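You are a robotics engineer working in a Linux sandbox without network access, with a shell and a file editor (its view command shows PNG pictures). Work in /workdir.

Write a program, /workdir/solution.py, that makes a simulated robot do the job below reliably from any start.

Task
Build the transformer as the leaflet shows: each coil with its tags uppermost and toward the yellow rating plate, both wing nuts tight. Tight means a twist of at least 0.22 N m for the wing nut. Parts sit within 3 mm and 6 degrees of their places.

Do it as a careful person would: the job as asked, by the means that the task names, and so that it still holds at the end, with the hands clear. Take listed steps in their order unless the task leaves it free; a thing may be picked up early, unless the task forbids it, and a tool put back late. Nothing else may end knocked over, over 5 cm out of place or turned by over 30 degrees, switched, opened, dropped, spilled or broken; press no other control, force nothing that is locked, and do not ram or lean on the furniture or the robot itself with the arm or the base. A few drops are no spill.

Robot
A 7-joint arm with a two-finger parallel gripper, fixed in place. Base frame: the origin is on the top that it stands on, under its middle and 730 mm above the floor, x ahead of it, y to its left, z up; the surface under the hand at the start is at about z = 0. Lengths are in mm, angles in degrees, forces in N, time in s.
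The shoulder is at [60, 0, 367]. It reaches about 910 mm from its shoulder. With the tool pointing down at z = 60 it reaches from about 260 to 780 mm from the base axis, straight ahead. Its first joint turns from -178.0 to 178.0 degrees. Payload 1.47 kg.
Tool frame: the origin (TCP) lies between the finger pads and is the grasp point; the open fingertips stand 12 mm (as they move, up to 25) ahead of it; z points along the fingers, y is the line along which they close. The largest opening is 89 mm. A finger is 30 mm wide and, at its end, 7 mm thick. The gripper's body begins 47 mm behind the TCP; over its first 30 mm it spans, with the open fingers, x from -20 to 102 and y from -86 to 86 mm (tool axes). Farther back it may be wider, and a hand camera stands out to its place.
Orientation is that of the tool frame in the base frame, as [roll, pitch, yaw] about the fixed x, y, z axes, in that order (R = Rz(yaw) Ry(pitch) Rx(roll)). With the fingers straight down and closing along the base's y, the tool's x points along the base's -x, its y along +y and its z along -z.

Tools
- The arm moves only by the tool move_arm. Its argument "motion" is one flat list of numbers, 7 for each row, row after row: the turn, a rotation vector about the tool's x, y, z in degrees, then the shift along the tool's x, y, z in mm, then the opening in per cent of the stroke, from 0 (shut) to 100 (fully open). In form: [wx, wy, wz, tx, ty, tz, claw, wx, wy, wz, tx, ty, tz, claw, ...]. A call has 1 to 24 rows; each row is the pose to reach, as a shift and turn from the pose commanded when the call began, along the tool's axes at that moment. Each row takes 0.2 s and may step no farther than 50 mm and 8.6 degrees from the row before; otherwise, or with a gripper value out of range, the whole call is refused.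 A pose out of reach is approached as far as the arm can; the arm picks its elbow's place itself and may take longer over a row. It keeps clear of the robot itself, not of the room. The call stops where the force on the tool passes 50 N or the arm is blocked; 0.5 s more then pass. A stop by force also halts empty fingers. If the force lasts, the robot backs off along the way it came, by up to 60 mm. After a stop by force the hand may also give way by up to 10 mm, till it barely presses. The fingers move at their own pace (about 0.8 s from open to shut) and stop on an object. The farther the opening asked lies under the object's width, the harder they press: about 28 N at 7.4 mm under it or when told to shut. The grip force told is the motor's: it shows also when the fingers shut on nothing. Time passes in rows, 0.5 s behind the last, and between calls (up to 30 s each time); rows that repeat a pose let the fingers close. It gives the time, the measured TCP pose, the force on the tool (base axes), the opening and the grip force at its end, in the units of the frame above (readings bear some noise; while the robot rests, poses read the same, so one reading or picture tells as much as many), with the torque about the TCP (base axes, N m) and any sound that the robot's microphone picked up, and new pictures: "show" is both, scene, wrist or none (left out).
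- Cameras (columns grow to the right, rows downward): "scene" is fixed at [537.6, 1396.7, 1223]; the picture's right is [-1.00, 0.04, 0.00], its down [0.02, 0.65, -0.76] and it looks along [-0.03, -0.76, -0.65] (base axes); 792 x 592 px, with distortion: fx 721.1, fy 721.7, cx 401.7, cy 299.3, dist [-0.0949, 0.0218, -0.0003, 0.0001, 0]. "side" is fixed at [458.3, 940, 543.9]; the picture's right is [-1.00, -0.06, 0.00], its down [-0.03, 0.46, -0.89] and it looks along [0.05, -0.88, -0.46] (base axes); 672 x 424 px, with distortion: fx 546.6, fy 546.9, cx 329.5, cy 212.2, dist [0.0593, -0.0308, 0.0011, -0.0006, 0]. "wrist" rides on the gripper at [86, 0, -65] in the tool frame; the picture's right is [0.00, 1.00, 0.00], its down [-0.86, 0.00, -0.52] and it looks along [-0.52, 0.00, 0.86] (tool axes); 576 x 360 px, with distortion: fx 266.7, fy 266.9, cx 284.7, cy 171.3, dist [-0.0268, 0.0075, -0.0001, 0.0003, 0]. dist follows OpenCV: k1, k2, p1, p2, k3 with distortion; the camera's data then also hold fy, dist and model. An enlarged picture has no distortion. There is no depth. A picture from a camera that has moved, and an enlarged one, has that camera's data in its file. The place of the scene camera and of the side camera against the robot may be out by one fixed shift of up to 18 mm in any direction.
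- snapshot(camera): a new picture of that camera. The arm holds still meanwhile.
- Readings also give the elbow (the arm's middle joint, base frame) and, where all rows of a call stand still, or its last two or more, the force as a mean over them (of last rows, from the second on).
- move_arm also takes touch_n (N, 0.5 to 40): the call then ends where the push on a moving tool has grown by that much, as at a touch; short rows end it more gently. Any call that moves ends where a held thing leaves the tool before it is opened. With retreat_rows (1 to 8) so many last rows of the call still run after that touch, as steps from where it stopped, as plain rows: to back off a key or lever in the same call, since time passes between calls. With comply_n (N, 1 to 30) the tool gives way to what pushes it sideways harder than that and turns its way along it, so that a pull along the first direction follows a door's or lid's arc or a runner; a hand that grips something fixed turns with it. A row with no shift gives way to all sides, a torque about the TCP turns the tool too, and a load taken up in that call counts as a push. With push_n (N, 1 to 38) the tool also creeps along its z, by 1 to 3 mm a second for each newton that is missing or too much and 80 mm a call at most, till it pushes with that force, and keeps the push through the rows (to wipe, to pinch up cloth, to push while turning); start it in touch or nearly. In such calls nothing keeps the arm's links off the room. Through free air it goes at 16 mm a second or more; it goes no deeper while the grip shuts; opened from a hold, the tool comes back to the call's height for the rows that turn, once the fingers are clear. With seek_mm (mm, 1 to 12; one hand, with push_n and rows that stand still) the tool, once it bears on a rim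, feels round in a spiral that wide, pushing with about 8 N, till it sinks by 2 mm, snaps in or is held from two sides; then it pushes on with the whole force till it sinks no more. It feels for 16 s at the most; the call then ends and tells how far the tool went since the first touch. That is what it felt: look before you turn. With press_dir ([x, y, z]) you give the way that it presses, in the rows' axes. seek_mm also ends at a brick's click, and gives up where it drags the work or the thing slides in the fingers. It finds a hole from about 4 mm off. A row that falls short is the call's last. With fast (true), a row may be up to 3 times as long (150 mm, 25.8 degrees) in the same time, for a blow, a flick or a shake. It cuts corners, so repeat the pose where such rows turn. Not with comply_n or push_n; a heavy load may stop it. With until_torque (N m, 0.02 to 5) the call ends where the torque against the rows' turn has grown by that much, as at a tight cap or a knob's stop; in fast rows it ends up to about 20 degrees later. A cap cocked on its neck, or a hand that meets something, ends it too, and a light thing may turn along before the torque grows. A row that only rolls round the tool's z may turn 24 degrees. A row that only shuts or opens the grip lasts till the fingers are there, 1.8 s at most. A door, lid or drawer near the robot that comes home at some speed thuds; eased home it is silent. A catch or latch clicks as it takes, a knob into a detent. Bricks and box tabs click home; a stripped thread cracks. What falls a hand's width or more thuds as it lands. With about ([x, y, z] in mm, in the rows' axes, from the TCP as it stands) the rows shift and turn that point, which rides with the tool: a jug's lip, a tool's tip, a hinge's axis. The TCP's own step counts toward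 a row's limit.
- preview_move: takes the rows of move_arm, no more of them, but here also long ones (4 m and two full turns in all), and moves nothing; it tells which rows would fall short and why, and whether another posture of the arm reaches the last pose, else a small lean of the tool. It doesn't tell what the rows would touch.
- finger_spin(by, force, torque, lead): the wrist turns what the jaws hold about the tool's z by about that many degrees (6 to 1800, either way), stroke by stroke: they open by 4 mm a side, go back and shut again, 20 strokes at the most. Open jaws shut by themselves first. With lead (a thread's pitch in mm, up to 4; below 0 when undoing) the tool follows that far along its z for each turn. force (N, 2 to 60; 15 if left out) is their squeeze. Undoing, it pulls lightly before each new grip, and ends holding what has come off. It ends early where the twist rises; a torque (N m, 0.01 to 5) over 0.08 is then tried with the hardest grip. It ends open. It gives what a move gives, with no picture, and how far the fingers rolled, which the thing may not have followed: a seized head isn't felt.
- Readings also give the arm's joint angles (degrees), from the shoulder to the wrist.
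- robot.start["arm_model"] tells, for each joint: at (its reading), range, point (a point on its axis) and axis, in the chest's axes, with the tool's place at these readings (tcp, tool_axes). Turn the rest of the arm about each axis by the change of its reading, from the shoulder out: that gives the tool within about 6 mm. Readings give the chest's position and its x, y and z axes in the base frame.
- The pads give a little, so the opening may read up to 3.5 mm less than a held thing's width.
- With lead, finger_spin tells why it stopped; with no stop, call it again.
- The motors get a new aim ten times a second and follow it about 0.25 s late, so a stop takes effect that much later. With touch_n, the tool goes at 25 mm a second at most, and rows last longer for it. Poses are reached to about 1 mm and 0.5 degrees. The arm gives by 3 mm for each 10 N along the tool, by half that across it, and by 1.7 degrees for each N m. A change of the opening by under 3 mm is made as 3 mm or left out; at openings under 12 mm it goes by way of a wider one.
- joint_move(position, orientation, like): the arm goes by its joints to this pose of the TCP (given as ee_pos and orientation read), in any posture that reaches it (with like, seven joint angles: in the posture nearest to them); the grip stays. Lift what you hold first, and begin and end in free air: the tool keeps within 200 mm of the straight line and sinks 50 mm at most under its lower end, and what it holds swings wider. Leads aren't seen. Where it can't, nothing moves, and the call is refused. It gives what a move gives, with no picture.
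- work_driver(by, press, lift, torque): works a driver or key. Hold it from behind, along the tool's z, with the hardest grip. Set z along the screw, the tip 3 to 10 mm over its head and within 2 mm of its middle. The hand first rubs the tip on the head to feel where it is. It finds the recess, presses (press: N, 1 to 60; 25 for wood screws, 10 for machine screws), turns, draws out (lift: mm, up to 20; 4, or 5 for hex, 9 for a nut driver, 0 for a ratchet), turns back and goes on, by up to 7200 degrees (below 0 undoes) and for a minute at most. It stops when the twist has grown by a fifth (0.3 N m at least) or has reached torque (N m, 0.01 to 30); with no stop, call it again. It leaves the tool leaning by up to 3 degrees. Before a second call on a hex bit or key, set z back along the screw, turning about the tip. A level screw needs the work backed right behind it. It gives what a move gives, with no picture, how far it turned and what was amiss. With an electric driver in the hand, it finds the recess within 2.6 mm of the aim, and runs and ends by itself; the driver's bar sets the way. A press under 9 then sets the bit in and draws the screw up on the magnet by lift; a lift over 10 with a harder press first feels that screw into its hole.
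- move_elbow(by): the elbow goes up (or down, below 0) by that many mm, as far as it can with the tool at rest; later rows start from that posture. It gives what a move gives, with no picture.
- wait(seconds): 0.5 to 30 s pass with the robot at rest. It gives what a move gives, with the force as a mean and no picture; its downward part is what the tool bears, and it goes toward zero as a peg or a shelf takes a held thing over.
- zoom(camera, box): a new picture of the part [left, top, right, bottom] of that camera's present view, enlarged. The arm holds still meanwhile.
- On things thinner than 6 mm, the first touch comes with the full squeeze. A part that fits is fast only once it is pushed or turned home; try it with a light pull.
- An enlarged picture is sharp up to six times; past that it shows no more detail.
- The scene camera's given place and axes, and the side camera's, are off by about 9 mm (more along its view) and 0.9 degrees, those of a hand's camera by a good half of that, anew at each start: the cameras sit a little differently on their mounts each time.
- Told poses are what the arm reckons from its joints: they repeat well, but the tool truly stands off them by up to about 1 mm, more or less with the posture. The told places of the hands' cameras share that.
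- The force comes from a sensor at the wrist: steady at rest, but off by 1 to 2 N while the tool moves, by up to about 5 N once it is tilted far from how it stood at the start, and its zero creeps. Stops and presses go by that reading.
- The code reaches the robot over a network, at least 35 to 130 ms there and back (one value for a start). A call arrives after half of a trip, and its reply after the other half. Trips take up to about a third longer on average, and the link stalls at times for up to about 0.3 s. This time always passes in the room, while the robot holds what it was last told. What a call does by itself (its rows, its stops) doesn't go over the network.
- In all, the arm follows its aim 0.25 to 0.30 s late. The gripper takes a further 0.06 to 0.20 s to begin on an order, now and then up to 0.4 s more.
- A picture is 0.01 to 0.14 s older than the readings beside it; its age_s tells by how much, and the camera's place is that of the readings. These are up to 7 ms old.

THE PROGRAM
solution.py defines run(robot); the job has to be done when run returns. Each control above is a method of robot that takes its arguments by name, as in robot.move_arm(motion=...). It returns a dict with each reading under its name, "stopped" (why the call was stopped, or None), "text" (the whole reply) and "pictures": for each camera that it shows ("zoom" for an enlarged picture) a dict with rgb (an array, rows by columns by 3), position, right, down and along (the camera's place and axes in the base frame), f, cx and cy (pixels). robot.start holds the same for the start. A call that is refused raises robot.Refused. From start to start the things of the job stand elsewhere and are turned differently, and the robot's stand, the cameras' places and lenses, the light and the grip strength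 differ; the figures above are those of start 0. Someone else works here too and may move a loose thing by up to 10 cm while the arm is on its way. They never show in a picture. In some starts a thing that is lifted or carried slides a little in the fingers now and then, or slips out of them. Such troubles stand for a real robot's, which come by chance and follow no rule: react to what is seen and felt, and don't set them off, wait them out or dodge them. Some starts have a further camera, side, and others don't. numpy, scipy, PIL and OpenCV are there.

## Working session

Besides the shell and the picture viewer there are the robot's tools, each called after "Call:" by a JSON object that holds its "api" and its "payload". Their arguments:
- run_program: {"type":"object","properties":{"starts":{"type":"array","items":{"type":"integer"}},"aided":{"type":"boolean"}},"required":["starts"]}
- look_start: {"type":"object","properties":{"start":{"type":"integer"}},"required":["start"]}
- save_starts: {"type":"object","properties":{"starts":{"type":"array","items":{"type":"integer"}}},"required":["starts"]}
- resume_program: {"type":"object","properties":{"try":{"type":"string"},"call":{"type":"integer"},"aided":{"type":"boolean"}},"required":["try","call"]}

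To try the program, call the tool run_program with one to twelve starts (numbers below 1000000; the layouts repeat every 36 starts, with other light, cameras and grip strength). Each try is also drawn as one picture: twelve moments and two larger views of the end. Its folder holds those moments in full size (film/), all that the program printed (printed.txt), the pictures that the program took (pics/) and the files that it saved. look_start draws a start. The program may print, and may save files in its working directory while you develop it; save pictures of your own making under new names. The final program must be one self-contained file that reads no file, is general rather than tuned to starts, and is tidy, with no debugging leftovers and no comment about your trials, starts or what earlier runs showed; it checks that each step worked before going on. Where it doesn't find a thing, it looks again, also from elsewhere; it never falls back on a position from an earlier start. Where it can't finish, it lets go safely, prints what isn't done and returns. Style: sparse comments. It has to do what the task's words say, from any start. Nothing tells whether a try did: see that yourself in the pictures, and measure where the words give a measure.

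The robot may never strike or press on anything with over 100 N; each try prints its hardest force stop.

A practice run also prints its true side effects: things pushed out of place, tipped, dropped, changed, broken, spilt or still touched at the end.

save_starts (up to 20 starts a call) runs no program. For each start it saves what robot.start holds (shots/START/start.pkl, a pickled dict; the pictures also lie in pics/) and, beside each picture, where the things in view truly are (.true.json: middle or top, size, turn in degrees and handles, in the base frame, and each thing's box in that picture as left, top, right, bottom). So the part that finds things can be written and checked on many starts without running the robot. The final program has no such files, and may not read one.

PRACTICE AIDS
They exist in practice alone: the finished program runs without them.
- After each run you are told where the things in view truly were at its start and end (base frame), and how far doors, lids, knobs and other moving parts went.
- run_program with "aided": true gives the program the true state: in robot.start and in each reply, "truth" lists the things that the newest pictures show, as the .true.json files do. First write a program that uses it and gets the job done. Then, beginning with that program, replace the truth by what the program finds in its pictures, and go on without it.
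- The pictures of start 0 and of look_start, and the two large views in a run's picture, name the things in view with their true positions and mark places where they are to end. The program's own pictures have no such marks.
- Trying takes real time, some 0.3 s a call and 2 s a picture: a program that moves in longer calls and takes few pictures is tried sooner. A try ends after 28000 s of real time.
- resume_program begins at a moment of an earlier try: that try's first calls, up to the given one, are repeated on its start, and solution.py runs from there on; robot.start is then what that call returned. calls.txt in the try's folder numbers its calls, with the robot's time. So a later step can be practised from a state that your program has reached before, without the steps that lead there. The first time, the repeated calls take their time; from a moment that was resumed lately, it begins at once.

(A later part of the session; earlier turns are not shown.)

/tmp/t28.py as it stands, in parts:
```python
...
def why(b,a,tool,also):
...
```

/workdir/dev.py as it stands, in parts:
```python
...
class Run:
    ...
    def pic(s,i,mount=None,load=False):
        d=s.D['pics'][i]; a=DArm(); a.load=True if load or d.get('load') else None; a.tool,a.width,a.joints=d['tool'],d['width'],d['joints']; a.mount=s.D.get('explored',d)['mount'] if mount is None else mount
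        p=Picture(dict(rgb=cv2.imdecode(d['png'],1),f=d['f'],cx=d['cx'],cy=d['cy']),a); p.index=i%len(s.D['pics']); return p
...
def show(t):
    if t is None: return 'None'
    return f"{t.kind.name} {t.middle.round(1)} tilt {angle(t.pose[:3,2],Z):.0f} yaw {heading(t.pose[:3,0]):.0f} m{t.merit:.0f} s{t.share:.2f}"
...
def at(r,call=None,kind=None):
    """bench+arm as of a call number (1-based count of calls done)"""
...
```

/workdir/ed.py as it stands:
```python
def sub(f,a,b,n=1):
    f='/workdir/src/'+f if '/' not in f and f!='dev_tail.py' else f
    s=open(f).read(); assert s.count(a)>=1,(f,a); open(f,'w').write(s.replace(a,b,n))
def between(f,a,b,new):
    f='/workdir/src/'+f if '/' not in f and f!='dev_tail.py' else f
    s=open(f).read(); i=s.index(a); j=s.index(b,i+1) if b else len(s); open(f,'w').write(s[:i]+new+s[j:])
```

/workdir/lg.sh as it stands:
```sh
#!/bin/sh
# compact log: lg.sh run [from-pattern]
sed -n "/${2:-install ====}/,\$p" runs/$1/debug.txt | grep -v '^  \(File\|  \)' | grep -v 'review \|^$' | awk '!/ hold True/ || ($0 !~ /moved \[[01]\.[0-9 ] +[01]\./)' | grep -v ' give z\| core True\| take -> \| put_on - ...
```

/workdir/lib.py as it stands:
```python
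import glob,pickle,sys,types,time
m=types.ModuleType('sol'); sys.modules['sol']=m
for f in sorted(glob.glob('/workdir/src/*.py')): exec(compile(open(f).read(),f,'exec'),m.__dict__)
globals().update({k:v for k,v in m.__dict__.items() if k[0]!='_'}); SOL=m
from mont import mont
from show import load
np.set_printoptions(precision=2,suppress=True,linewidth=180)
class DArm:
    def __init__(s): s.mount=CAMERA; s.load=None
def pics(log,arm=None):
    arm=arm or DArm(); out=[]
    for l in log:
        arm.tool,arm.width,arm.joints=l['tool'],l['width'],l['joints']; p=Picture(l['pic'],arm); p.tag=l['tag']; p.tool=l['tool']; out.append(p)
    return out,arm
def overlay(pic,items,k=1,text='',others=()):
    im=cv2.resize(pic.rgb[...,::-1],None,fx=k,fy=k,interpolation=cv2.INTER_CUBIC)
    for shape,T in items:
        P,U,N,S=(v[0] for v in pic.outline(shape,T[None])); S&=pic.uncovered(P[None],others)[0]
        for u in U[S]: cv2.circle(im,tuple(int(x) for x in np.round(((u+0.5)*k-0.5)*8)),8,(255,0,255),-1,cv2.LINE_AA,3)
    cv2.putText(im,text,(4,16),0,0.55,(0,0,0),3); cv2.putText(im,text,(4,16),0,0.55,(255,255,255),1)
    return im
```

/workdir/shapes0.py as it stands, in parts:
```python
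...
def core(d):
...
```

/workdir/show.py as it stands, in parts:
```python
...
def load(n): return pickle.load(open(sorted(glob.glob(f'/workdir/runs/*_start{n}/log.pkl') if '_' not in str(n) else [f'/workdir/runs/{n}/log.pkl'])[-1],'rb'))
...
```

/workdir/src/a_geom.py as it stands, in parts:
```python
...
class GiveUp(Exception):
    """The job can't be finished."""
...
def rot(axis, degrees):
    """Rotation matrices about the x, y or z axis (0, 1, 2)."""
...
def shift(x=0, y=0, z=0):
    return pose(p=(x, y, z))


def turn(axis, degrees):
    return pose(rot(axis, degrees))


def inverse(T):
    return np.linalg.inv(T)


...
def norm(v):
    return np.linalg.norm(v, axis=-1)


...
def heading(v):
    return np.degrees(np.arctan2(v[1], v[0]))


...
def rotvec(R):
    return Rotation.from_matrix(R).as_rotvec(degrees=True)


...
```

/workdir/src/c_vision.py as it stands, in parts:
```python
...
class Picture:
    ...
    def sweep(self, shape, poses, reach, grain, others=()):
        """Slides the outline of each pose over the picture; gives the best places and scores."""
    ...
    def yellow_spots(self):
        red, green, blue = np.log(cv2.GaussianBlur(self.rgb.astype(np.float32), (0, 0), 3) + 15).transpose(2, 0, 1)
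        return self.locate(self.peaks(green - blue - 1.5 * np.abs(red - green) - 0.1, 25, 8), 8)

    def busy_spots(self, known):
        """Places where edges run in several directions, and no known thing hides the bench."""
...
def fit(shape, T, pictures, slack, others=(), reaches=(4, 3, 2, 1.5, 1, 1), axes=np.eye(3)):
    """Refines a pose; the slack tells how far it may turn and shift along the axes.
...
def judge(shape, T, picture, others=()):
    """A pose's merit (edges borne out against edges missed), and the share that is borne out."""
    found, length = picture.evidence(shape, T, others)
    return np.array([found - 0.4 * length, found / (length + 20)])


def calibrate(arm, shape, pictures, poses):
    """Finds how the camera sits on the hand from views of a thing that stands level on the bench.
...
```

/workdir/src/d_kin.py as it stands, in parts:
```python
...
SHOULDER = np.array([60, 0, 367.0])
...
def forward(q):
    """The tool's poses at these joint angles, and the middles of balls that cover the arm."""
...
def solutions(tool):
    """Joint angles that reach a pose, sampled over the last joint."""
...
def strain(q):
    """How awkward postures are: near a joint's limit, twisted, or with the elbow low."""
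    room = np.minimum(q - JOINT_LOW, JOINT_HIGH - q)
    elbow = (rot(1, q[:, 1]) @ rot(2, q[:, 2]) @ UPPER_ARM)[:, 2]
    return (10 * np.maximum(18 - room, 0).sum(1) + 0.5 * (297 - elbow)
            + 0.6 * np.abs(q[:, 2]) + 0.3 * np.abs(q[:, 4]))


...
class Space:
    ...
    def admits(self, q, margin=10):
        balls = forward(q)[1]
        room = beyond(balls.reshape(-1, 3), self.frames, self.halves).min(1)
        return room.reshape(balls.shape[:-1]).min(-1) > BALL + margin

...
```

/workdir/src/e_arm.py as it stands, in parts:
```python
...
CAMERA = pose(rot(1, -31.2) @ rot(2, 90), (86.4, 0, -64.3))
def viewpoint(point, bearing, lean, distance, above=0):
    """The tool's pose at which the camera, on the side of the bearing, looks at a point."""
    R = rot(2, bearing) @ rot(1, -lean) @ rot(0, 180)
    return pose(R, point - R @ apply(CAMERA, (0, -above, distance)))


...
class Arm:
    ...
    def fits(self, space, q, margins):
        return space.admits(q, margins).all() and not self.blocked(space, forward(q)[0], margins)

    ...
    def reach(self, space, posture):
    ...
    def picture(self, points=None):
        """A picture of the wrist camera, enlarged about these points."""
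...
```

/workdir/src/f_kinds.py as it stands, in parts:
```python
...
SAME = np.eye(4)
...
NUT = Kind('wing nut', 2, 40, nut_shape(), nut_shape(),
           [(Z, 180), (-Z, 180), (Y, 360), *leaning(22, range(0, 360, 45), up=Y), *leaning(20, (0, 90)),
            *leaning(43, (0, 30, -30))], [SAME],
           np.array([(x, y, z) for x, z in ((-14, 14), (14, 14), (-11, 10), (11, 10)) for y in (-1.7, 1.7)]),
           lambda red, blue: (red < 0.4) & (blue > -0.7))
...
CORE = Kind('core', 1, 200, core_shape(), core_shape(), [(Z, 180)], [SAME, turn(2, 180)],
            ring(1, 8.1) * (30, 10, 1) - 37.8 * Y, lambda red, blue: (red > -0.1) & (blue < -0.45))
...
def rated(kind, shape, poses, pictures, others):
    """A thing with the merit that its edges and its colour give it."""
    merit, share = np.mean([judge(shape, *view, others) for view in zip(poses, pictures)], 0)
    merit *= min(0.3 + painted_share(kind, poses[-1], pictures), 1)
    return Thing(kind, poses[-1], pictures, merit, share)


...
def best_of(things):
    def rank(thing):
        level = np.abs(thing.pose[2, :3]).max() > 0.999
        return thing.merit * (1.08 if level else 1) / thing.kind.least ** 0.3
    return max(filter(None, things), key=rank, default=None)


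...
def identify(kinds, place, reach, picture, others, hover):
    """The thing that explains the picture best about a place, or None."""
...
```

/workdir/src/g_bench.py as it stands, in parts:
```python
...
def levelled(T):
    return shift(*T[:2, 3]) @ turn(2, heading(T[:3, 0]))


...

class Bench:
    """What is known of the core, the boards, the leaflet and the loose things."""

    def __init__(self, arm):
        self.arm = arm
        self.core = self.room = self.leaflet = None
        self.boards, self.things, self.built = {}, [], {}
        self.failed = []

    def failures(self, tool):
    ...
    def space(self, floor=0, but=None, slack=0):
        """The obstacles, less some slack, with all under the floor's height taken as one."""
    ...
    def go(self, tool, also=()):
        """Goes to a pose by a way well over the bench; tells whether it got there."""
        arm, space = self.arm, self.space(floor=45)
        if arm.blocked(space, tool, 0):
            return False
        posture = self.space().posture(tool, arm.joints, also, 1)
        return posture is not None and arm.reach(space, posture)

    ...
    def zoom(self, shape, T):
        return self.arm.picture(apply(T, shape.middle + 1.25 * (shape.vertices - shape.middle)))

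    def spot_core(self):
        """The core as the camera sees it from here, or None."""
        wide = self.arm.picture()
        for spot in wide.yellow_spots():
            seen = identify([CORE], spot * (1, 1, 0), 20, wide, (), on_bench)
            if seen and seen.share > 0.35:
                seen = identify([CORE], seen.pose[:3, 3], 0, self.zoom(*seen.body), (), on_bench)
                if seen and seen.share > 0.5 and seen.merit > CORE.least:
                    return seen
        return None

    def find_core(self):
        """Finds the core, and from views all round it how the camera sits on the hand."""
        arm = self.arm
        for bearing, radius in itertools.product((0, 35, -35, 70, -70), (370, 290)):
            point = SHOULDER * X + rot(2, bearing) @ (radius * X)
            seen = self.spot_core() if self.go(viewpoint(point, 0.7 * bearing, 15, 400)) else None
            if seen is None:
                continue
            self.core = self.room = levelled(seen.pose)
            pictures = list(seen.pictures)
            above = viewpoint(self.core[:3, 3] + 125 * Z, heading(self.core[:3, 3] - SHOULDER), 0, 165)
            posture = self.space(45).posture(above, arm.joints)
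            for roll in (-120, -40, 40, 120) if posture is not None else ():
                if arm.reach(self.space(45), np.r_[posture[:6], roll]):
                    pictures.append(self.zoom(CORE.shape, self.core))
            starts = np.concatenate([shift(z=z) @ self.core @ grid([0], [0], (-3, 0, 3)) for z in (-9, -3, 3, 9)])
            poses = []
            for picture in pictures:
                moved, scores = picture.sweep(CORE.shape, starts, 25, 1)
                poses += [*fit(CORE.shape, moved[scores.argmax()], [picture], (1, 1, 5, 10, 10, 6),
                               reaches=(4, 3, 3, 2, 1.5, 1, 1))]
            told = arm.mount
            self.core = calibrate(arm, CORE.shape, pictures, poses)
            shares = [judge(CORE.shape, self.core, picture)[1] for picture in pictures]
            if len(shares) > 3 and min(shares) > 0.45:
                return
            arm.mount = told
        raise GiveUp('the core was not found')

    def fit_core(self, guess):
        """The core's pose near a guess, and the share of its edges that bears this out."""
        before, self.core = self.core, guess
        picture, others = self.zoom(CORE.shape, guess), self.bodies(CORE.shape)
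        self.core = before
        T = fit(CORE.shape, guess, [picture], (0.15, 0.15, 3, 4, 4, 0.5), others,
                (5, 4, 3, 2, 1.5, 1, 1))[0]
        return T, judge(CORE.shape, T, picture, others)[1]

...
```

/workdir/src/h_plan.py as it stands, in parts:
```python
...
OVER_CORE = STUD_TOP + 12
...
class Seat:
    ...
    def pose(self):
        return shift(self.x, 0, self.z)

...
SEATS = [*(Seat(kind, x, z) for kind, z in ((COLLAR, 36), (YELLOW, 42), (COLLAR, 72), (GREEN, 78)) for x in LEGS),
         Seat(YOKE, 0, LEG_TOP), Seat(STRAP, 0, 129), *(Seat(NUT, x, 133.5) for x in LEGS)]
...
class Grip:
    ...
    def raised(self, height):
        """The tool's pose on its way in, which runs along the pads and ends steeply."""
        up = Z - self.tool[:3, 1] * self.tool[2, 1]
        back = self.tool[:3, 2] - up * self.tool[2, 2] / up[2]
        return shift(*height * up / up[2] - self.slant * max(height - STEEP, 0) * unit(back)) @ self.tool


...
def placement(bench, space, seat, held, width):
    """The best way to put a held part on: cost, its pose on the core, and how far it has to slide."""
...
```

View /workdir/v/a.png

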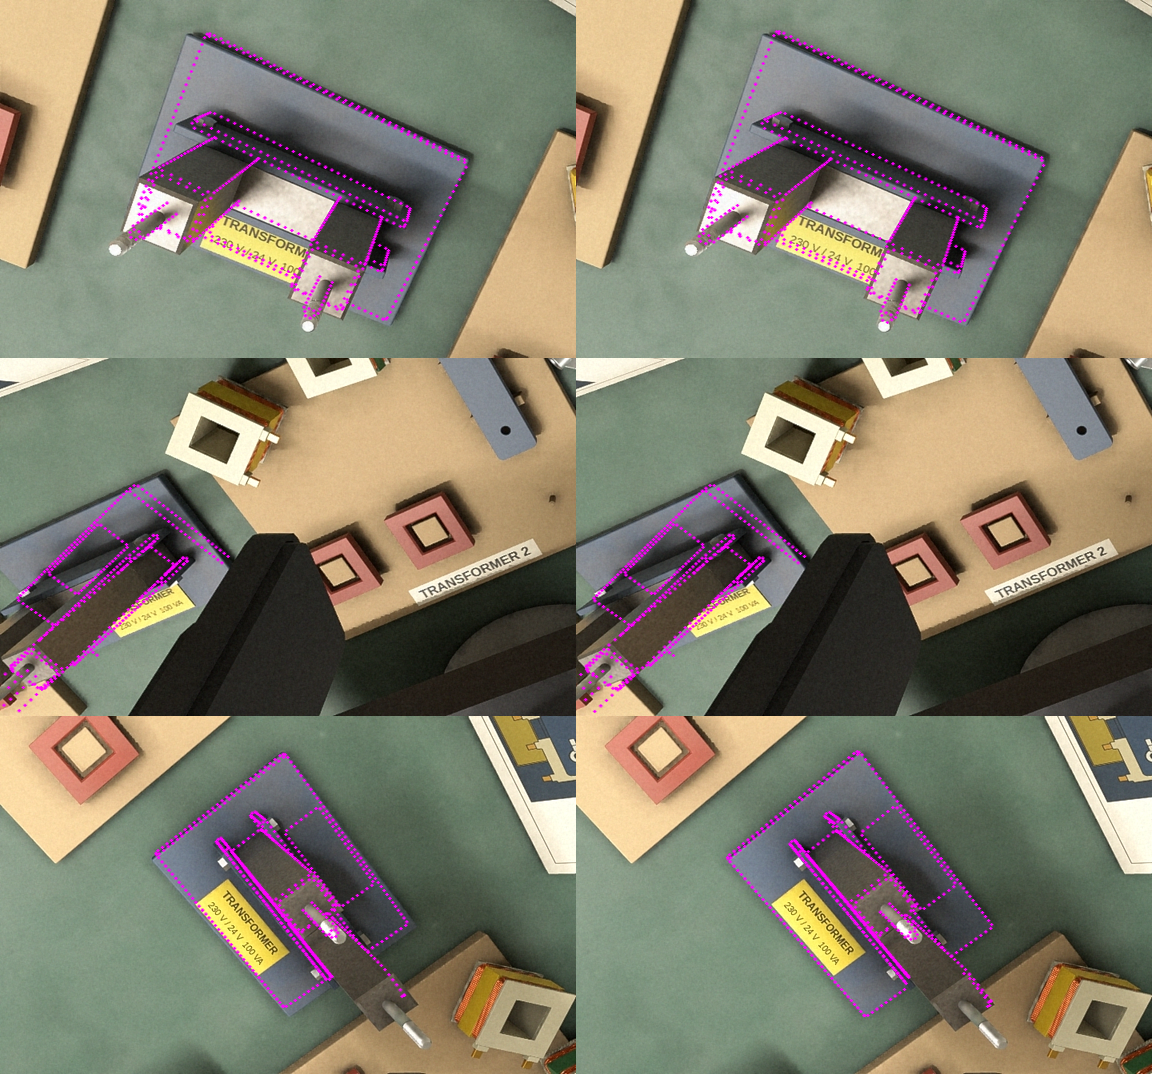

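```bash
cd /workdir && cat runs/027_start89/pics/000_wrist.json; echo; ls runs/027_start89/pics | head -12;  cat > /tmp/t31.py <<'E'
import sys; sys.path.insert(0,'/workdir')
from dev import *
import json,os,re
for d in sorted(glob.glob('/workdir/runs/02[3-7]_*')):
    D=pickle.load(open(d+'/dev.pkl','rb'))
    fs=sorted(glob.glob(d+'/pics/*zoom*.json'))
    j=json.load(open(fs[0])); p=D['pics'][0]
    C=pose(np.array([j['right'],j['down'],j['along']]).T,j['position'])
    off=inverse(CAMERA)@inverse(p['tool'])@C
    m=inverse(CAMERA)@D['explored']['mount'] if 'explored' in D else SAME
    j0=json.load(open(d+'/pics/000_wrist.json'))
    print(d[-12:],off[:3,3].round(1),rotvec(off[:3,:3]).round(1),'| cal',m[:3,3].round(1),rotvec(m[:3,:3]).round(1),round(j0['f'],1),round(j0['cx']),round(j0['cy']),round(p['f'],1), None if 'explored' not in D else D['explored']['core'][2,3].round(1))
E
python /tmp/t31.py
```

```text
{"position": [367.2, 93.9, 337.0], "right": [0.0014, 1.0, 0.0002], "down": [0.8571, -0.0013, 0.5151], "along": [0.5151, -0.0005, -0.8571], "f": 266.7, "cx": 284.7, "cy": 171.3, "fy": 266.9, "dist": [-0.0268, 0.0075, -0.0001, 0.0003, 0], "model": "radial", "age_s": 0.028}
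000_scene.json
000_scene.png
000_side.json
000_side.png
000_wrist.json
000_wrist.png
005_zoom.json
005_zoom.png
006_zoom.json
006_zoom.png
008_zoom.json
008_zoom.png
/023_start39 [-0.4  0.3 -0. ] [ 0.1 -0.1  0. ] | cal [ 2.9  2.8 -1.7] [0.1 0.3 0.1] 266.7 285 171 259.2 -0.0
/023_start40 [0.2 0.2 0. ] [ 0.1 -0.   0. ] | cal [-1.4  2.1  2.2] [-0.7 -0.6  0. ] 266.7 285 171 259.2 0.0
/024_start36 [-0.1  0.1  0. ] [ 0.  -0.1  0. ] | cal [-1.2  5.2 -5.1] [ 0.4  0.4 -0.1] 266.7 285 171 259.2 0.0
/024_start37 [ 0.3 -0.1  0.4] [ 0.   0.  -0.1] | cal [-2.8  0.2  5.4] [ 0.1  0.3 -0.1] 266.7 285 171 259.2 -0.0
/024_start67 [-0.3  0.1  0.2] [ 0.1 -0.  -0. ] | cal [ 0.7 -1.2 -1.3] [ 0.1 -0.5 -0.2] 266.7 285 171 259.2 -0.0
/024_start71 [-0.  -0.3  0.1] [ 0.1 -0.1  0. ] | cal [ 3.4 -2.   5.6] [-0.2 -0.5  0.1] 266.7 285 171 259.2 -0.0
025_start107 [ 0.4 -0.  -0.1] [ 0.1 -0.   0. ] | cal [ 1.7 -1.9 12.9] [ 0.3 -0.2 -0.1] 266.7 285 171 259.2 -0.0
/025_start44 [-0.4  0.6  0.2] [ 0.   0.1 -0.1] | cal [ 2.5 -3.6 -3.8] [-0.3  0.3  0.4] 266.7 285 171 259.2 0.0
/025_start48 [0.2 0.5 0.2] [ 0.1 -0.  -0. ] | cal [-6.   3.6  0.2] [0.5 0.1 0.1] 266.7 285 171 259.2 0.0
/025_start49 [-0.7  0.6  0. ] [-0.  -0.1  0. ] | cal [-2.  -4.1 -0.6] [0.8 0.6 0.5] 266.7 285 171 259.2 -0.1
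/025_start54 [ 0.4 -0.   0.3] [ 0.2 -0.1 -0. ] | cal [0.3 4.5 0.3] [ 0.4  0.1 -0. ] 266.7 285 171 259.2 -0.0
/025_start58 [-0.7  0.4  0.5] [ 0.1 -0.2  0. ] | cal [ 0.2 -1.3  4.1] [ 0.  -0.2 -0. ] 266.7 285 171 259.2 -0.0
/025_start63 [0.4 0.2 0.2] [-0.  0.  0.] | cal [4.3 1.  1.7] [ 0.3 -0.2  0.5] 266.7 285 171 259.2 0.0
/025_start66 [ 0.2 -0.2 -0.2] [ 0.1 -0.   0. ] | cal [ 2.2  1.  -4.5] [ 0.4  0.4 -0.1] 266.7 285 171 259.2 0.0
026_start102 [ 0.2 -0.1  0. ] [ 0.1 -0.   0. ] | cal [-3.   4.9 -0.3] [ 0.3 -0.4  0.2] 266.7 285 171 259.2 -0.0
/026_start43 [-0.3 -0.1 -0.3] [0.1 0.1 0.2] | cal [-0.6  0.1  5.8] [ 0.4 -0.1  0.3] 266.7 285 171 259.2 -0.0
/026_start53 [-0.4  0.7  0.3] [0.1 0.1 0. ] | cal [-0.5  0.1 -3.2] [ 0.1 -0.2  0.4] 266.7 285 171 259.2 0.0
/026_start55 [ 0.4 -0.2  0.2] [ 0.1 -0.1  0.1] | cal [-0.1  2.2  0.8] [-0.1  0.4  0.1] 266.7 285 171 259.2 0.0
/026_start57 [ 0.3  0.2 -0.3] [0. 0. 0.] | cal [ -0.6   0.8 -10.2] [0.3 0.5 0.2] 266.7 285 171 259.2 -0.0
/026_start61 [-0.8 -0.  -0. ] [ 0.1  0.1 -0.2] | cal [ -0.1   0.7 -12. ] [-0.1  0.4  0.1] 266.7 285 171 259.2 -0.0
/026_start64 [-0.2 -0.3 -0. ] [ 0.1 -0.1  0.1] | cal [3.1 0.7 0.5] [ 0.4 -0.2  0.2] 266.7 285 171 259.2 -0.0
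/026_start85 [ 0.5 -0.6  0.3] [-0.1 -0.   0.1] | cal [-0.8  2.4  0.9] [ 0.   0.4 -0.1] 266.7 285 171 259.2 -0.0
027_start121 [ 0.1 -0.4  0.1] [ 0.2 -0.1 -0. ] | cal [-1.1 -2.1 -1.9] [-0.1 -0.1 -0.3] 266.7 285 171 259.2 0.1
/027_start38 [ 0.5 -0.4  0. ] [ 0.1 -0.1 -0. ] | cal [ 3.7 -1.5 -1. ] [ 0.1 -0.   0.6] 266.7 285 171 259.2 -0.0
/027_start41 [-0.5  0.  -0. ] [ 0.   0.1 -0. ] | cal [-0.2  2.   5.4] [-0.2 -0.3 -0. ] 266.7 285 171 259.2 0.0
/027_start42 [ 0.3 -0.8 -0.2] [ 0.1 -0.1  0. ] | cal [-4.6  3.6  2.4] [ 0.3 -0.4 -0.1] 266.7 285 171 259.2 -0.0
/027_start45 [ 0.5 -0.1  0.1] [ 0.1 -0.1  0.1] | cal [-2.3 -0.4 -1.9] [ 0.4 -0.2 -0.9] 266.7 285 171 259.2 -0.0
/027_start46 [0.2 0.3 0.3] [ 0.1 -0.1  0.1] | cal [ 0.2  4.5 -1.1] [ 0.3 -0.1  0.1] 266.7 285 171 259.2 -0.1
/027_start47 [-0.1 -0.3  0.4] [ 0. -0.  0.] | cal [-3.1  4.2 -6.8] [ 0.1 -0.3  0. ] 266.7 285 171 259.2 -0.1
/027_start89 [-0.4 -0.2 -0.2] [ 0.   0.1 -0. ] | cal [0. 0. 0.] [0. 0. 0.] 266.7 285 171 259.2 None
```

```bash
cd /workdir && cat ed.py && python - <<'E'
from ed import *
between('g_bench','    def spot_core(self):','    def fit_core(self, guess):','''    def spot_core(self):
        """The core as the camera sees it from here, or None."""
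        wide = self.arm.picture()
        for spot in (*wide.yellow_spots(), *wide.busy_spots(())[:6]):
            seen = identify([CORE], spot * (1, 1, 0), 20, wide, (), on_bench)
            if seen and seen.share > 0.35:
                views = [self.zoom(*seen.body)]
                seen = best_of(rated(CORE, CORE.shape, [core_in(*views, seen.pose @ twin)], views, ())
                               for twin in CORE.twins)
                if seen.share > 0.5 and seen.merit > CORE.least:
                    return seen
        return None

    def find_core(self):
        """Finds the core, and from views all round it how the camera sits on the hand."""
        arm = self.arm
        for bearing, radius in itertools.product((0, 35, -35, 70, -70), (370, 290)):
            point = SHOULDER * X + rot(2, bearing) @ (radius * X)
            seen = self.spot_core() if self.go(viewpoint(point, 0.7 * bearing, 15, 400)) else None
            if seen is None:
                continue
            self.core = self.room = levelled(seen.pose)
            pictures = list(seen.pictures)
            above = viewpoint(self.core[:3, 3] + 125 * Z, heading(self.core[:3, 3] - SHOULDER), 0, 165)
            posture = self.space(45).posture(above, arm.joints)
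            for roll in (-120, -40, 40, 120) if posture is not None else ():
                if arm.reach(self.space(45), np.r_[posture[:6], roll]):
                    pictures.append(self.zoom(CORE.shape, self.core))
            told = arm.mount
            self.core = calibrate(arm, CORE.shape, pictures, [core_in(p, self.core) for p in pictures])
            shares = [judge(CORE.shape, self.core, picture)[1] for picture in pictures]
            if len(shares) > 3 and min(shares) > 0.45:
                self.room = levelled(self.core)
                return
            arm.mount = told
        raise GiveUp('the core was not found')

''')
sub('g_bench','''class Bench:
''','''def core_in(picture, guess):
    """The core's pose as a picture has it while the camera's place is only roughly known."""
    starts = [shift(z=z) @ levelled(guess) @ turn(2, (-3, 0, 3)) for z in range(-27, 28, 6)]
    poses, scores = picture.sweep(CORE.shape, np.concatenate(starts), 35, 1)
    return fit(CORE.shape, poses[scores.argmax()], [picture], (1, 1, 5, 10, 10, 6),
               reaches=(4, 3, 3, 2, 1.5, 1, 1))[0]


class Bench:
''')
E
sed -n 20,60p src/g_bench.py | head -5
cat > /tmp/t30.py <<'E'
import sys; sys.path.insert(0,'/workdir')
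from dev import *
r=Run('027_start89'); ims=[]
for w,i in ((0,1),(4,5),(7,8),(9,10)):
    wide=r.pic(w); p=r.pic(i)
    for spot in (*wide.yellow_spots(),*wide.busy_spots(())[:6]):
        t0=time.time()
        seen=identify([CORE],spot*(1,1,0),20,wide,(),on_bench)
        if seen and seen.share>.35:
            s=best_of(rated(CORE, CORE.shape, [core_in(p, seen.pose @ twin)], [p], ()) for twin in CORE.twins)
            print(i,show(seen),'->',show(s),round(time.time()-t0,1))
E
python /tmp/t30.py
```

```text
def sub(f,a,b,n=1):
    f='/workdir/src/'+f if '/' not in f and f!='dev_tail.py' else f
    s=open(f).read(); assert s.count(a)>=1,(f,a); open(f,'w').write(s.replace(a,b,n))
def between(f,a,b,new):
    f='/workdir/src/'+f if '/' not in f and f!='dev_tail.py' else f
    s=open(f).read(); i=s.index(a); j=s.index(b,i+1) if b else len(s); open(f,'w').write(s[:i]+new+s[j:])
    return shift(*T[:2, 3]) @ turn(2, heading(T[:3, 0]))


def on_bench(shape, T):
    return T[2, 3]Traceback (most recent call last):
  File "<stdin>", line 2, in <module>
  File "/workdir/ed.py", line 6, in between
    s=open(f).read(); i=s.index(a); j=s.index(b,i+1) if b else len(s); open(f,'w').write(s[:i]+new+s[j:])
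      ~~~~^^^
FileNotFoundError: [Errno 2] No such file or directory: '/workdir/src/g_bench'
Traceback (most recent call last):
  File "/tmp/t30.py", line 10, in <module>
    s=best_of(rated(CORE, CORE.shape, [core_in(p, seen.pose @ twin)], [p], ()) for twin in CORE.twins)
  File "/workdir/src/f_kinds.py", line 123, in best_of
    return max(filter(None, things), key=rank, default=None)
  File "/tmp/t30.py", line 10, in <genexpr>
    s=best_of(rated(CORE, CORE.shape, [core_in(p, seen.pose @ twin)], [p], ()) for twin in CORE.twins)
                                       ^^^^^^^
NameError: name 'core_in' is not defined
```

```bash
cd /workdir && python - <<'E'
from ed import *
between('g_bench.py','    def spot_core(self):','    def fit_core(self, guess):','''    def spot_core(self):
        """The core as the camera sees it from here, or None."""
        wide = self.arm.picture()
        for spot in (*wide.yellow_spots(), *wide.busy_spots(())[:6]):
            seen = identify([CORE], spot * (1, 1, 0), 20, wide, (), on_bench)
            if seen and seen.share > 0.35:
                views = [self.zoom(*seen.body)]
                seen = best_of(rated(CORE, CORE.shape, [core_in(*views, seen.pose @ twin)], views, ())
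                               for twin in CORE.twins)
                if seen.share > 0.5 and seen.merit > CORE.least:
                    return seen
        return None

    def find_core(self):
        """Finds the core, and from views all round it how the camera sits on the hand."""
        arm = self.arm
        for bearing, radius in itertools.product((0, 35, -35, 70, -70), (370, 290)):
            point = SHOULDER * X + rot(2, bearing) @ (radius * X)
            seen = self.spot_core() if self.go(viewpoint(point, 0.7 * bearing, 15, 400)) else None
            if seen is None:
                continue
            self.core = self.room = levelled(seen.pose)
            pictures = list(seen.pictures)
            above = viewpoint(self.core[:3, 3] + 125 * Z, heading(self.core[:3, 3] - SHOULDER), 0, 165)
            posture = self.space(45).posture(above, arm.joints)
            for roll in (-120, -40, 40, 120) if posture is not None else ():
                if arm.reach(self.space(45), np.r_[posture[:6], roll]):
                    pictures.append(self.zoom(CORE.shape, self.core))
            told = arm.mount
            self.core = calibrate(arm, CORE.shape, pictures, [core_in(p, self.core) for p in pictures])
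            shares = [judge(CORE.shape, self.core, picture)[1] for picture in pictures]
            if len(shares) > 3 and min(shares) > 0.45:
                self.room = levelled(self.core)
                return
            arm.mount = told
        raise GiveUp('the core was not found')

''')
sub('g_bench.py','''class Bench:
''','''def core_in(picture, guess):
    """The core's pose as a picture has it while the camera's place is only roughly known."""
    starts = [shift(z=z) @ levelled(guess) @ turn(2, (-3, 0, 3)) for z in range(-27, 28, 6)]
    poses, scores = picture.sweep(CORE.shape, np.concatenate(starts), 35, 1)
    return fit(CORE.shape, poses[scores.argmax()], [picture], (1, 1, 5, 10, 10, 6),
               reaches=(4, 3, 3, 2, 1.5, 1, 1))[0]


class Bench:
''')
E
python /tmp/t30.py
```

```text
1 core [258.  273.6  70. ] tilt 3 yaw -91 m99 s0.53 -> core [273.7 257.5  90.8] tilt 1 yaw -90 m215 s0.70 0.3
5 core [265.8 251.3  70. ] tilt 1 yaw -90 m220 s0.57 -> core [272.3 251.6  88.6] tilt 1 yaw -90 m503 s0.74 0.8
5 core [268.5 252.3  70.2] tilt 1 yaw -92 m180 s0.54 -> core [272.8 251.6  89.2] tilt 1 yaw -90 m429 s0.69 0.5
5 core [268.4 252.7  70.2] tilt 1 yaw -94 m150 s0.52 -> core [272.1 251.6  89.3] tilt 1 yaw -90 m607 s0.81 0.5
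8 core [271.6 278.5  70.1] tilt 1 yaw -90 m157 s0.57 -> core [277.2 256.5  92.3] tilt 1 yaw -90 m446 s0.75 0.5
8 core [271.  280.   70.1] tilt 1 yaw -90 m171 s0.58 -> core [277.2 256.4  92.4] tilt 1 yaw -90 m447 s0.75 0.5
10 core [272.1 242.6  70.1] tilt 1 yaw -90 m218 s0.57 -> core [272.1 248.8  88.2] tilt 1 yaw -90 m424 s0.69 0.9
```

```bash
cd /workdir && python - <<'E'
from ed import *
sub('g_bench.py','''    return fit(CORE.shape, poses[scores.argmax()], [picture], (1, 1, 5, 10, 10, 6),
               reaches=(4, 3, 3, 2, 1.5, 1, 1))[0]
''','''    T = poses[scores.argmax()]
    for reaches in ((4, 4, 3, 3), (3, 2, 2, 1.5, 1, 1)):
        T = fit(CORE.shape, T, [picture], (1, 1, 5, 10, 10, 6), reaches=reaches)[0]
    return T
''')
E
python /tmp/t30.py; ./lg.sh 027_start45 'install ======== wing nut 36' 170 | head -50
```

```text
1 core [258.  273.6  70. ] tilt 3 yaw -91 m99 s0.53 -> core [274.  257.1  91.2] tilt 1 yaw -90 m220 s0.71 0.4
5 core [265.8 251.3  70. ] tilt 1 yaw -90 m220 s0.57 -> core [272.1 251.6  88.8] tilt 1 yaw -90 m526 s0.76 0.8
5 core [268.5 252.3  70.2] tilt 1 yaw -92 m180 s0.54 -> core [272.3 251.6  88.6] tilt 1 yaw -90 m502 s0.74 0.6
5 core [268.4 252.7  70.2] tilt 1 yaw -94 m150 s0.52 -> core [272.1 251.6  89.4] tilt 1 yaw -90 m609 s0.81 0.7
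8 core [271.6 278.5  70.1] tilt 1 yaw -90 m157 s0.57 -> core [277.2 256.4  92.4] tilt 1 yaw -90 m449 s0.75 0.6
8 core [271.  280.   70.1] tilt 1 yaw -90 m171 s0.58 -> core [277.2 256.4  92.4] tilt 1 yaw -90 m450 s0.75 0.4
10 core [272.1 242.6  70.1] tilt 1 yaw -90 m218 s0.57 -> core [272.1 248.9  88.3] tilt 1 yaw -90 m425 s0.69 0.8
[487 784s] install ======== wing nut 36 133.5
[487 784s] choose -> wing nut [  63.3 -350.7    7.4] tilt 89 yaw 132 m63 s0.73 p[28, 37] cost 217 X lean 0 tcp [  65.2 -349.    25. ] open 52 slant 0 graze 
[491 792s] add wing nut [  63.6 -349.5    7.6] tilt 90 yaw 131 m68 s0.74 p[28, 37, 166]
[497 801s]   stop: move_arm stopped in row 7: the force on the tool changed by as much as was aske  [-0.4  0.5  0.6]
[497 801s] lower -> short 2.0 z 21.9 F [-0.4  0.5  0.6]
[501 805s] hold True held [12.9 -0.2 16.6] rot [ 1.8  1.8 -0.7] w 38.0 moved [1.3 2.5] s0.66 p169
[501 805s] put_on -> False
[509 822s] add wing nut [  55.2 -401.6    7.1] tilt 90 yaw -29 m67 s0.71 p[171]
[509 822s] set_down -> [  57.5 -392.4    7.7]
[509 822s] choose -> wing nut [  55.2 -401.6    7.1] tilt 90 yaw -29 m67 s0.71 p[171] cost 157 X lean 0 tcp [  51.6 -408.2   24.9] open 51 slant 0 graze 
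[513 832s] add wing nut [  55.3 -400.8    7.6] tilt 90 yaw -29 m72 s0.73 p[171, 172]
[519 841s]   stop: move_arm stopped in row 6: the force on the tool changed by as much as was aske  [-0.4  0.5  0.8]
[519 841s] lower -> short 2.6 z 22.0 F [-0.4  0.5  0.8]
[523 845s] put_on -> False
[525 852s]   stop: joint_move the held thing left the tool; the commanded pose is now the measured o  [-0.6  1.3 -0.8]
[526 852s] set_down TROUBLE the part slipped out
[527 854s] look_about (['wing nut'], array([  47.2, -398. ,  248.2]))
[528 858s] look_at -> (True, (array([  47.2, -398. ,    0. ]), -35, 380))
[530 858s] rej None
[531 858s] rej None
[532 858s] add wing nut [  -0.4 -367.6    7.4] tilt 90 yaw -169 m65 s0.69 p[179]
[532 858s] choose -> wing nut [  -0.4 -367.6    7.4] tilt 90 yaw -169 m65 s0.69 p[179] cost 156 X lean 0 tcp [  -1.8 -360.3   25.1] open 51 slant 0 graze 
[535 867s] add wing nut [   0.1 -368.1    7.4] tilt 89 yaw -169 m74 s0.74 p[179, 180]
[541 876s]   stop: move_arm stopped in row 6: the force on the tool changed by as much as was aske  [-0.1  0.4  0.3]
[541 876s] lower -> short 2.7 z 22.2 F [-0.1  0.4  0.3]
[545 881s] put_on -> False
[546 886s] REFUSED joint_move it found no way there; nothing moved [-142.8   41.    20.9  110.7   50.2   68.3 -144. ] [[-96.9, -15.0, -2.5, 140.0, -1.0, 55.0, 90.9]]
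[555 905s] add wing nut [  -8.8 -398.8   10.5] tilt 1 yaw 90 m87 s0.83 p[185]
[555 905s] set_down -> [  -7.5 -399.     1.4]
[555 905s] choose -> wing nut [  -8.8 -398.8   10.5] tilt 1 yaw 90 m87 s0.83 p[185] cost 5 Y lean 0 tcp [  -8.8 -398.8   35.5] open 29 slant 0  
[560 914s] add wing nut [  -8.8 -397.2   10.6] tilt 1 yaw 90 m62 s0.71 p[185, 186]
[569 930s] put_on TROUBLE no way with the part
[573 938s]   stop: move_arm stopped in row 13: the force on the tool changed by as much as was ask  [0.  0.9 0.6]
[573 938s] lower -> short 1.6 z 36.4 F [0.  0.9 0.6]
[576 941s] add wing nut [  -3.5 -400.7   10.6] tilt 1 yaw 91 m69 s0.78 p[191]
[576 941s] set_down -> [  -3.5 -400.6    0.1]
[576 941s] choose -> wing nut [  -3.5 -400.7   10.6] tilt 1 yaw 91 m69 s0.78 p[191] cost 3 Y lean 0 tcp [  -3.5 -400.7   35.6] open 29 slant 0  
[579 944s] add wing nut [  -3.8 -400.7   10.5] tilt 1 yaw 91 m68 s0.77 p[191, 192]
[588 960s] put_on TROUBLE no way with the part
[592 968s]   stop: move_arm stopped in row 13: the force on the tool changed by as much as was ask  [0.1 0.6 0.3]
[592 968s] lower -> short 1.5 z 35.7 F [0.1 0.6 0.3]
[595 971s] add wing nut [  -4.  -401.    10.5] tilt 1 yaw 91 m61 s0.73 p[197]
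[595 971s] set_down -> [  -3.9 -400.8   -0. ]
[595 971s] choose -> wing nut [  -4.  -401.    10.5] tilt 1 yaw 91 m61 s0.73 p[197] cost 3 Y lean 0 tcp [  -4.  -401.    35.5] open 29 slant 0  
[598 975s] add wing nut [  -4.1 -400.9   10.5] tilt 1 yaw 91 m67 s0.77 p[197, 198]
[607 991s] put_on TROUBLE no way with the part
[611 999s]   stop: move_arm stopped in row 14: the force on the tool changed by as much as was ask  [-0.3  0.6  0. ]
[611 999s] lower -> short 1.3 z 35.8 F [-0.3  0.6  0. ]
[614 1002s] add wing nut [  -4.4 -400.6   10.5] tilt 1 yaw 91 m61 s0.73 p[203]
[614 1002s] set_down -> [  -4.1 -400.    -0.2]
```

```bash
cd /workdir && sed -n '/^\[555 /,/^\[573 /p' runs/027_start45/debug.txt | cut -c1-200; python - <<'E'
import pickle,numpy as np
np.set_printoptions(precision=0,suppress=True,linewidth=170)
D=pickle.load(open('/workdir/runs/027_start45/dev.pkl','rb'))
for i,c in enumerate(D['calls'][560:573],561):
    r=c[2]; print(i,c[0],r.get('time_s'),r.get('ee_pos'),r.get('joint angles'),r.get('stopped'))
E
cat > /tmp/t32.py <<'E'
import sys; sys.path.insert(0,'/workdir')
from dev import *
exec(open('/tmp/t28.py').read().split("r=Run('026_start53')")[0])
r=Run('027_start45'); seat=SEATS[11]
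b,a=at(r,568,NUT); print(b.core[:3,3],heading(b.core[:3,0]))
way=placement(b,b.space(),seat,a.load.pose,3.4); print(way)
aim=lambda h: b.core@shift(z=h-seat.z)@way[1]@inverse(a.load.pose)
why(b,a,aim(OVER_CORE),[aim(seat.z+way[2])])
E
python /tmp/t32.py
```

```text
[555 905s] add wing nut [  -8.8 -398.8   10.5] tilt 1 yaw 90 m87 s0.83 p[185]
[555 905s] set_down -> [  -7.5 -399.     1.4]
[555 905s] choose -> wing nut [  -8.8 -398.8   10.5] tilt 1 yaw 90 m87 s0.83 p[185] cost 5 Y lean 0 tcp [  -8.8 -398.8   35.5] open 29 slant 0  
[560 914s] add wing nut [  -8.8 -397.2   10.6] tilt 1 yaw 90 m62 s0.71 p[185, 186]
[560 914s] review 187
[562 916s] approach -> cost 3 Y lean 0 tcp [  -8.8 -397.2   35.6] open 29 slant 0  
[563 919s] lower -> short 0.5 z 36.1 F [-0.4  0.8  0. ]
[568 923s] hold True held [ 0.1 -0.  36.3] rot [-0.   0.9  0. ] w 4.0 moved [0.3 1. ] s0.60 p189
[568 923s] take -> held [ 0.1 -0.  36.3] rot [-0.   0.9  0. ] w 4.0
[569 930s] put_on TROUBLE no way with the part
[571 931s] hold True held [ 0.1 -0.  36.3] rot [-0.   0.7  0. ] w 4.0 moved [0.  0.2] s0.58 p190
[572 935s] lower -> short -0.0 z 43.8 F [-0.6  0.8 -0.3]
[573 938s]   stop: move_arm stopped in row 13: the force on the tool changed by as much as was ask  [0.  0.9 0.6]
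561 zoom None None None None
562 move_arm 916.3 [-9.4, -397.2, 89.7] [-100.3, 17.1, 0.4, 142.8, -0.3, 20.0, -9.7] None
563 move_arm 919.1 [-8.8, -397.5, 36.1] [-99.7, 27.5, -0.1, 140.8, 0.1, 11.6, -9.8] None
564 zoom None None None None
565 move_arm 920.2 [-8.7, -397.1, 36.4] [-99.8, 27.4, 0.0, 140.9, 0.1, 11.6, -9.8] None
566 move_arm 921.6 [-8.7, -397.1, 36.4] [-99.6, 27.4, -0.1, 140.9, 0.3, 11.6, -9.5] None
567 move_arm 923.3 [-8.7, -396.8, 90.8] [-99.1, 16.9, -0.6, 142.9, 0.6, 20.2, -9.7] None
568 zoom None None None None
569 move_arm 929.7 [-8.7, -396.9, 90.6] [-99.1, 16.9, -0.6, 142.9, 0.6, 20.1, -9.7] None
570 joint_move 931.4 [-3.8, -400.8, 92.0] [-98.3, 17.3, -0.6, 141.6, 0.1, 21.8, -9.2] None
571 zoom None None None None
572 move_arm 934.6 [-4.3, -400.5, 43.8] [-98.2, 26.4, -0.7, 140.1, 0.8, 14.2, -9.7] None
573 move_arm 937.8 [-3.5, -401.0, 36.4] [-98.0, 27.8, -0.7, 139.7, 0.9, 13.2, -9.6] stopped in row 13: the force on the tool changed by as much as was asked; the commanded pose now lies on the row's line, as far along as the tool got
[302.66 -20.82  -0.01] -134.89870038132756
(np.float64(2.7058175433590517), array([[ -0.87,   0.5 ,   0.  ,  36.  ],
       [ -0.5 ,  -0.87,   0.  ,   0.  ],
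       [  0.  ,   0.  ,   1.  , 133.5 ],
       [  0.  ,   0.  ,   0.  ,   1.  ]]), np.float64(0.0))
 blocked False 4.0 goal [ -90.61  -14.88   67.69  148.62 -156.81  -39.77 -117.  ] from [-99.1  16.9  -0.6 142.9   0.6  20.2  -9.7] [True, True, True, True, True] ([False, True, True, True, True, True, True], np.True_)
 route None 4.523707866668701
   [ -82.  -26.   53.  144. -154.  -56. -123.] [278. -47. 259.] True ..................
   [ -72.  -40.   36.  157. -153.  -60. -132.] [209. -32. 259.] True ................................
   [-116.  -22.   89.  129. -151.  -55. -120.] [356. -64. 249.] True ..........................
   [ -79.  -32.   44.  136. -156.  -71. -123.] [278. -47. 339.] True ............................
   [ -79.  -32.   44.  136. -156.  -71. -123.] [278. -47. 340.] True ............................
```

```bash
cd /workdir && cat >> /tmp/t32.py <<'E'
sp=b.space(45); goal=b.space().posture(aim(OVER_CORE),a.joints,[aim(seat.z+way[2])],1)
for s in [a.joints,*raised(a.joints,sp)[:6]]:
  for g in [goal,*raised(goal,sp)]:
    q=np.linspace(s,g,60); path=forward(q)[0][:,:3,3]
    print(norm(path[:, None] - np.linspace(path[0], path[-1], 20)).min(1).max().round(), path[:,2].min().round(), ''.join('.' if a.fits(sp,x,8) else 'X' for x in q))
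q=solutions(aim(OVER_CORE)); q=q[b.space().admits(q)]; c=strain(q)+0.1*np.abs(q-a.joints).sum(1)
for i in np.argsort(c)[:60:3]: print(q[i].round(),c[i].round())
D=r.D
for i,c in enumerate(D['calls'][:487],1):
    if c[1].get('push_n') : print(i,c[2]['joint angles'])
E
python /tmp/t32.py | tail -70
```

```text
 route None 3.1482315063476562
   [ -82.  -26.   53.  144. -154.  -56. -123.] [278. -47. 259.] True ..................
   [ -72.  -40.   36.  157. -153.  -60. -132.] [209. -32. 259.] True ................................
   [-116.  -22.   89.  129. -151.  -55. -120.] [356. -64. 249.] True ..........................
   [ -79.  -32.   44.  136. -156.  -71. -123.] [278. -47. 339.] True ............................
   [ -79.  -32.   44.  136. -156.  -71. -123.] [278. -47. 340.] True ............................
283.0 91.0 ..................XX...XXXXXXXXXXXXX........................
315.0 91.0 ........................XXXXXXXX............................
322.0 91.0 .........................XX.................................
337.0 91.0 ..........................XXXXXX..........XXX...............
343.0 91.0 ...................................XXXXXXXXXXXXXXXXX........
344.0 91.0 ...................................XXXXXXXXXXXXXXXXX........
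281.0 161.0 ..........................XXXXXXXXXX........................
314.0 161.0 ............................................................
317.0 161.0 ............................................................
333.0 161.0 ............................XXXXXXXXXXXXXXXXXXX.............
342.0 161.0 ................................XXXXXXXXXXXXXXXXXX..........
343.0 161.0 ................................XXXXXXXXXXXXXXXXXX..........
255.0 161.0 ............................................................
291.0 161.0 ............................................................
296.0 161.0 ............................................................
307.0 161.0 ............................................................
320.0 161.0 ............................................................
321.0 161.0 ............................................................
317.0 151.0 ....................XXX...XXXXXXXXXXXXX.....................
347.0 151.0 ..........................XXXXXX............................
349.0 151.0 ............................................................
372.0 151.0 ....................XXXXXXXXXXXXXXXXXXXXXXXXXXXXXXXX........
373.0 151.0 .....................XXXXXXXXXXXXXXXXXXXXXXXXXXXXXXX........
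373.0 151.0 .....................XXXXXXXXXXXXXXXXXXXXXXXXXXXXXXX........
292.0 189.0 ............................XXXXXXXXX.......................
324.0 241.0 ............................................................
322.0 241.0 ............................................................
342.0 241.0 ................XXXXXXXXXXXXXXXXXXXXXXXXXXXXXXXXXX..........
351.0 241.0 ................XXXXXXXXXXXXXXXXXXXXXXXXXXXXXXXX............
351.0 241.0 ................XXXXXXXXXXXXXXXXXXXXXXXXXXXXXXXX............
267.0 188.0 ............................................................
301.0 241.0 ............................................................
299.0 241.0 ............................................................
317.0 241.0 .................................XXXXXXXXXX.................
330.0 241.0 ............................................................
330.0 241.0 ............................................................
313.0 189.0 ..............................XXXXXXXXXX....................
342.0 241.0 .........................XXXXXXXXXXXXXXXXXXXX...............
339.0 241.0 ............................................................
363.0 241.0 .............XXXXXXXXXXXXXXXXXXXXXXXXXXXXXXXXXXXXXXX........
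368.0 241.0 ...........XXXXXXXXXXXXXXXXXXXXXXXXXXXXXXXXXXXXXXXX.........
368.0 241.0 ...........XXXXXXXXXXXXXXXXXXXXXXXXXXXXXXXXXXXXXXXX.........
[ -91.  -15.   68.  149. -157.  -40. -117.] 136.0
[ -96.  -20.   70.  150. -150.  -42. -126.] 140.0
[-101.  -26.   72.  151. -142.  -45. -135.] 145.0
[ 69. -19. -70. 149. 153. -41. -54.] 149.0
[ 72. -23. -71. 150. 148. -43. -48.] 151.0
[ 75. -27. -72. 151. 143. -45. -42.] 154.0
[ -88.  -13.   66.  148. -159.  -39. -114.] 157.0
[-106.  -37.   73.  153. -132.  -51. -147.] 158.0
[-113.   18.  110.  149.  155.  -40.  -57.] 158.0
[-104.   30.  108.  151.  141.  -46.  -39.] 161.0
[-103.   32.  108.  152.  138.  -47.  -36.] 163.0
[-115.   16.  111.  149.  158.  -40.  -60.] 166.0
[ 81. -40. -73. 153. 131. -53. -27.] 168.0
[-110.  -47.   73.  155. -124.  -59. -156.] 175.0
[ 83. -47. -73. 154. 125. -58. -21.] 179.0
[  87.   17. -111.  149. -154.  -40. -120.] 181.0
[  89.   15. -112.  149. -157.  -40. -117.] 182.0
[  79.   26. -108.  151. -142.  -45. -135.] 185.0
[-95.  51. 107. 155. 123. -61. -18.] 188.0
[-117.   14.  113.  148.  160.  -39.  -63.] 192.0
448 [3.5, -23.4, -3.3, 167.1, -1.3, 37.2, -133.5]
449 [-38.5, -30.5, 45.7, 165.8, 33.3, 42.4, 111.6]
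```

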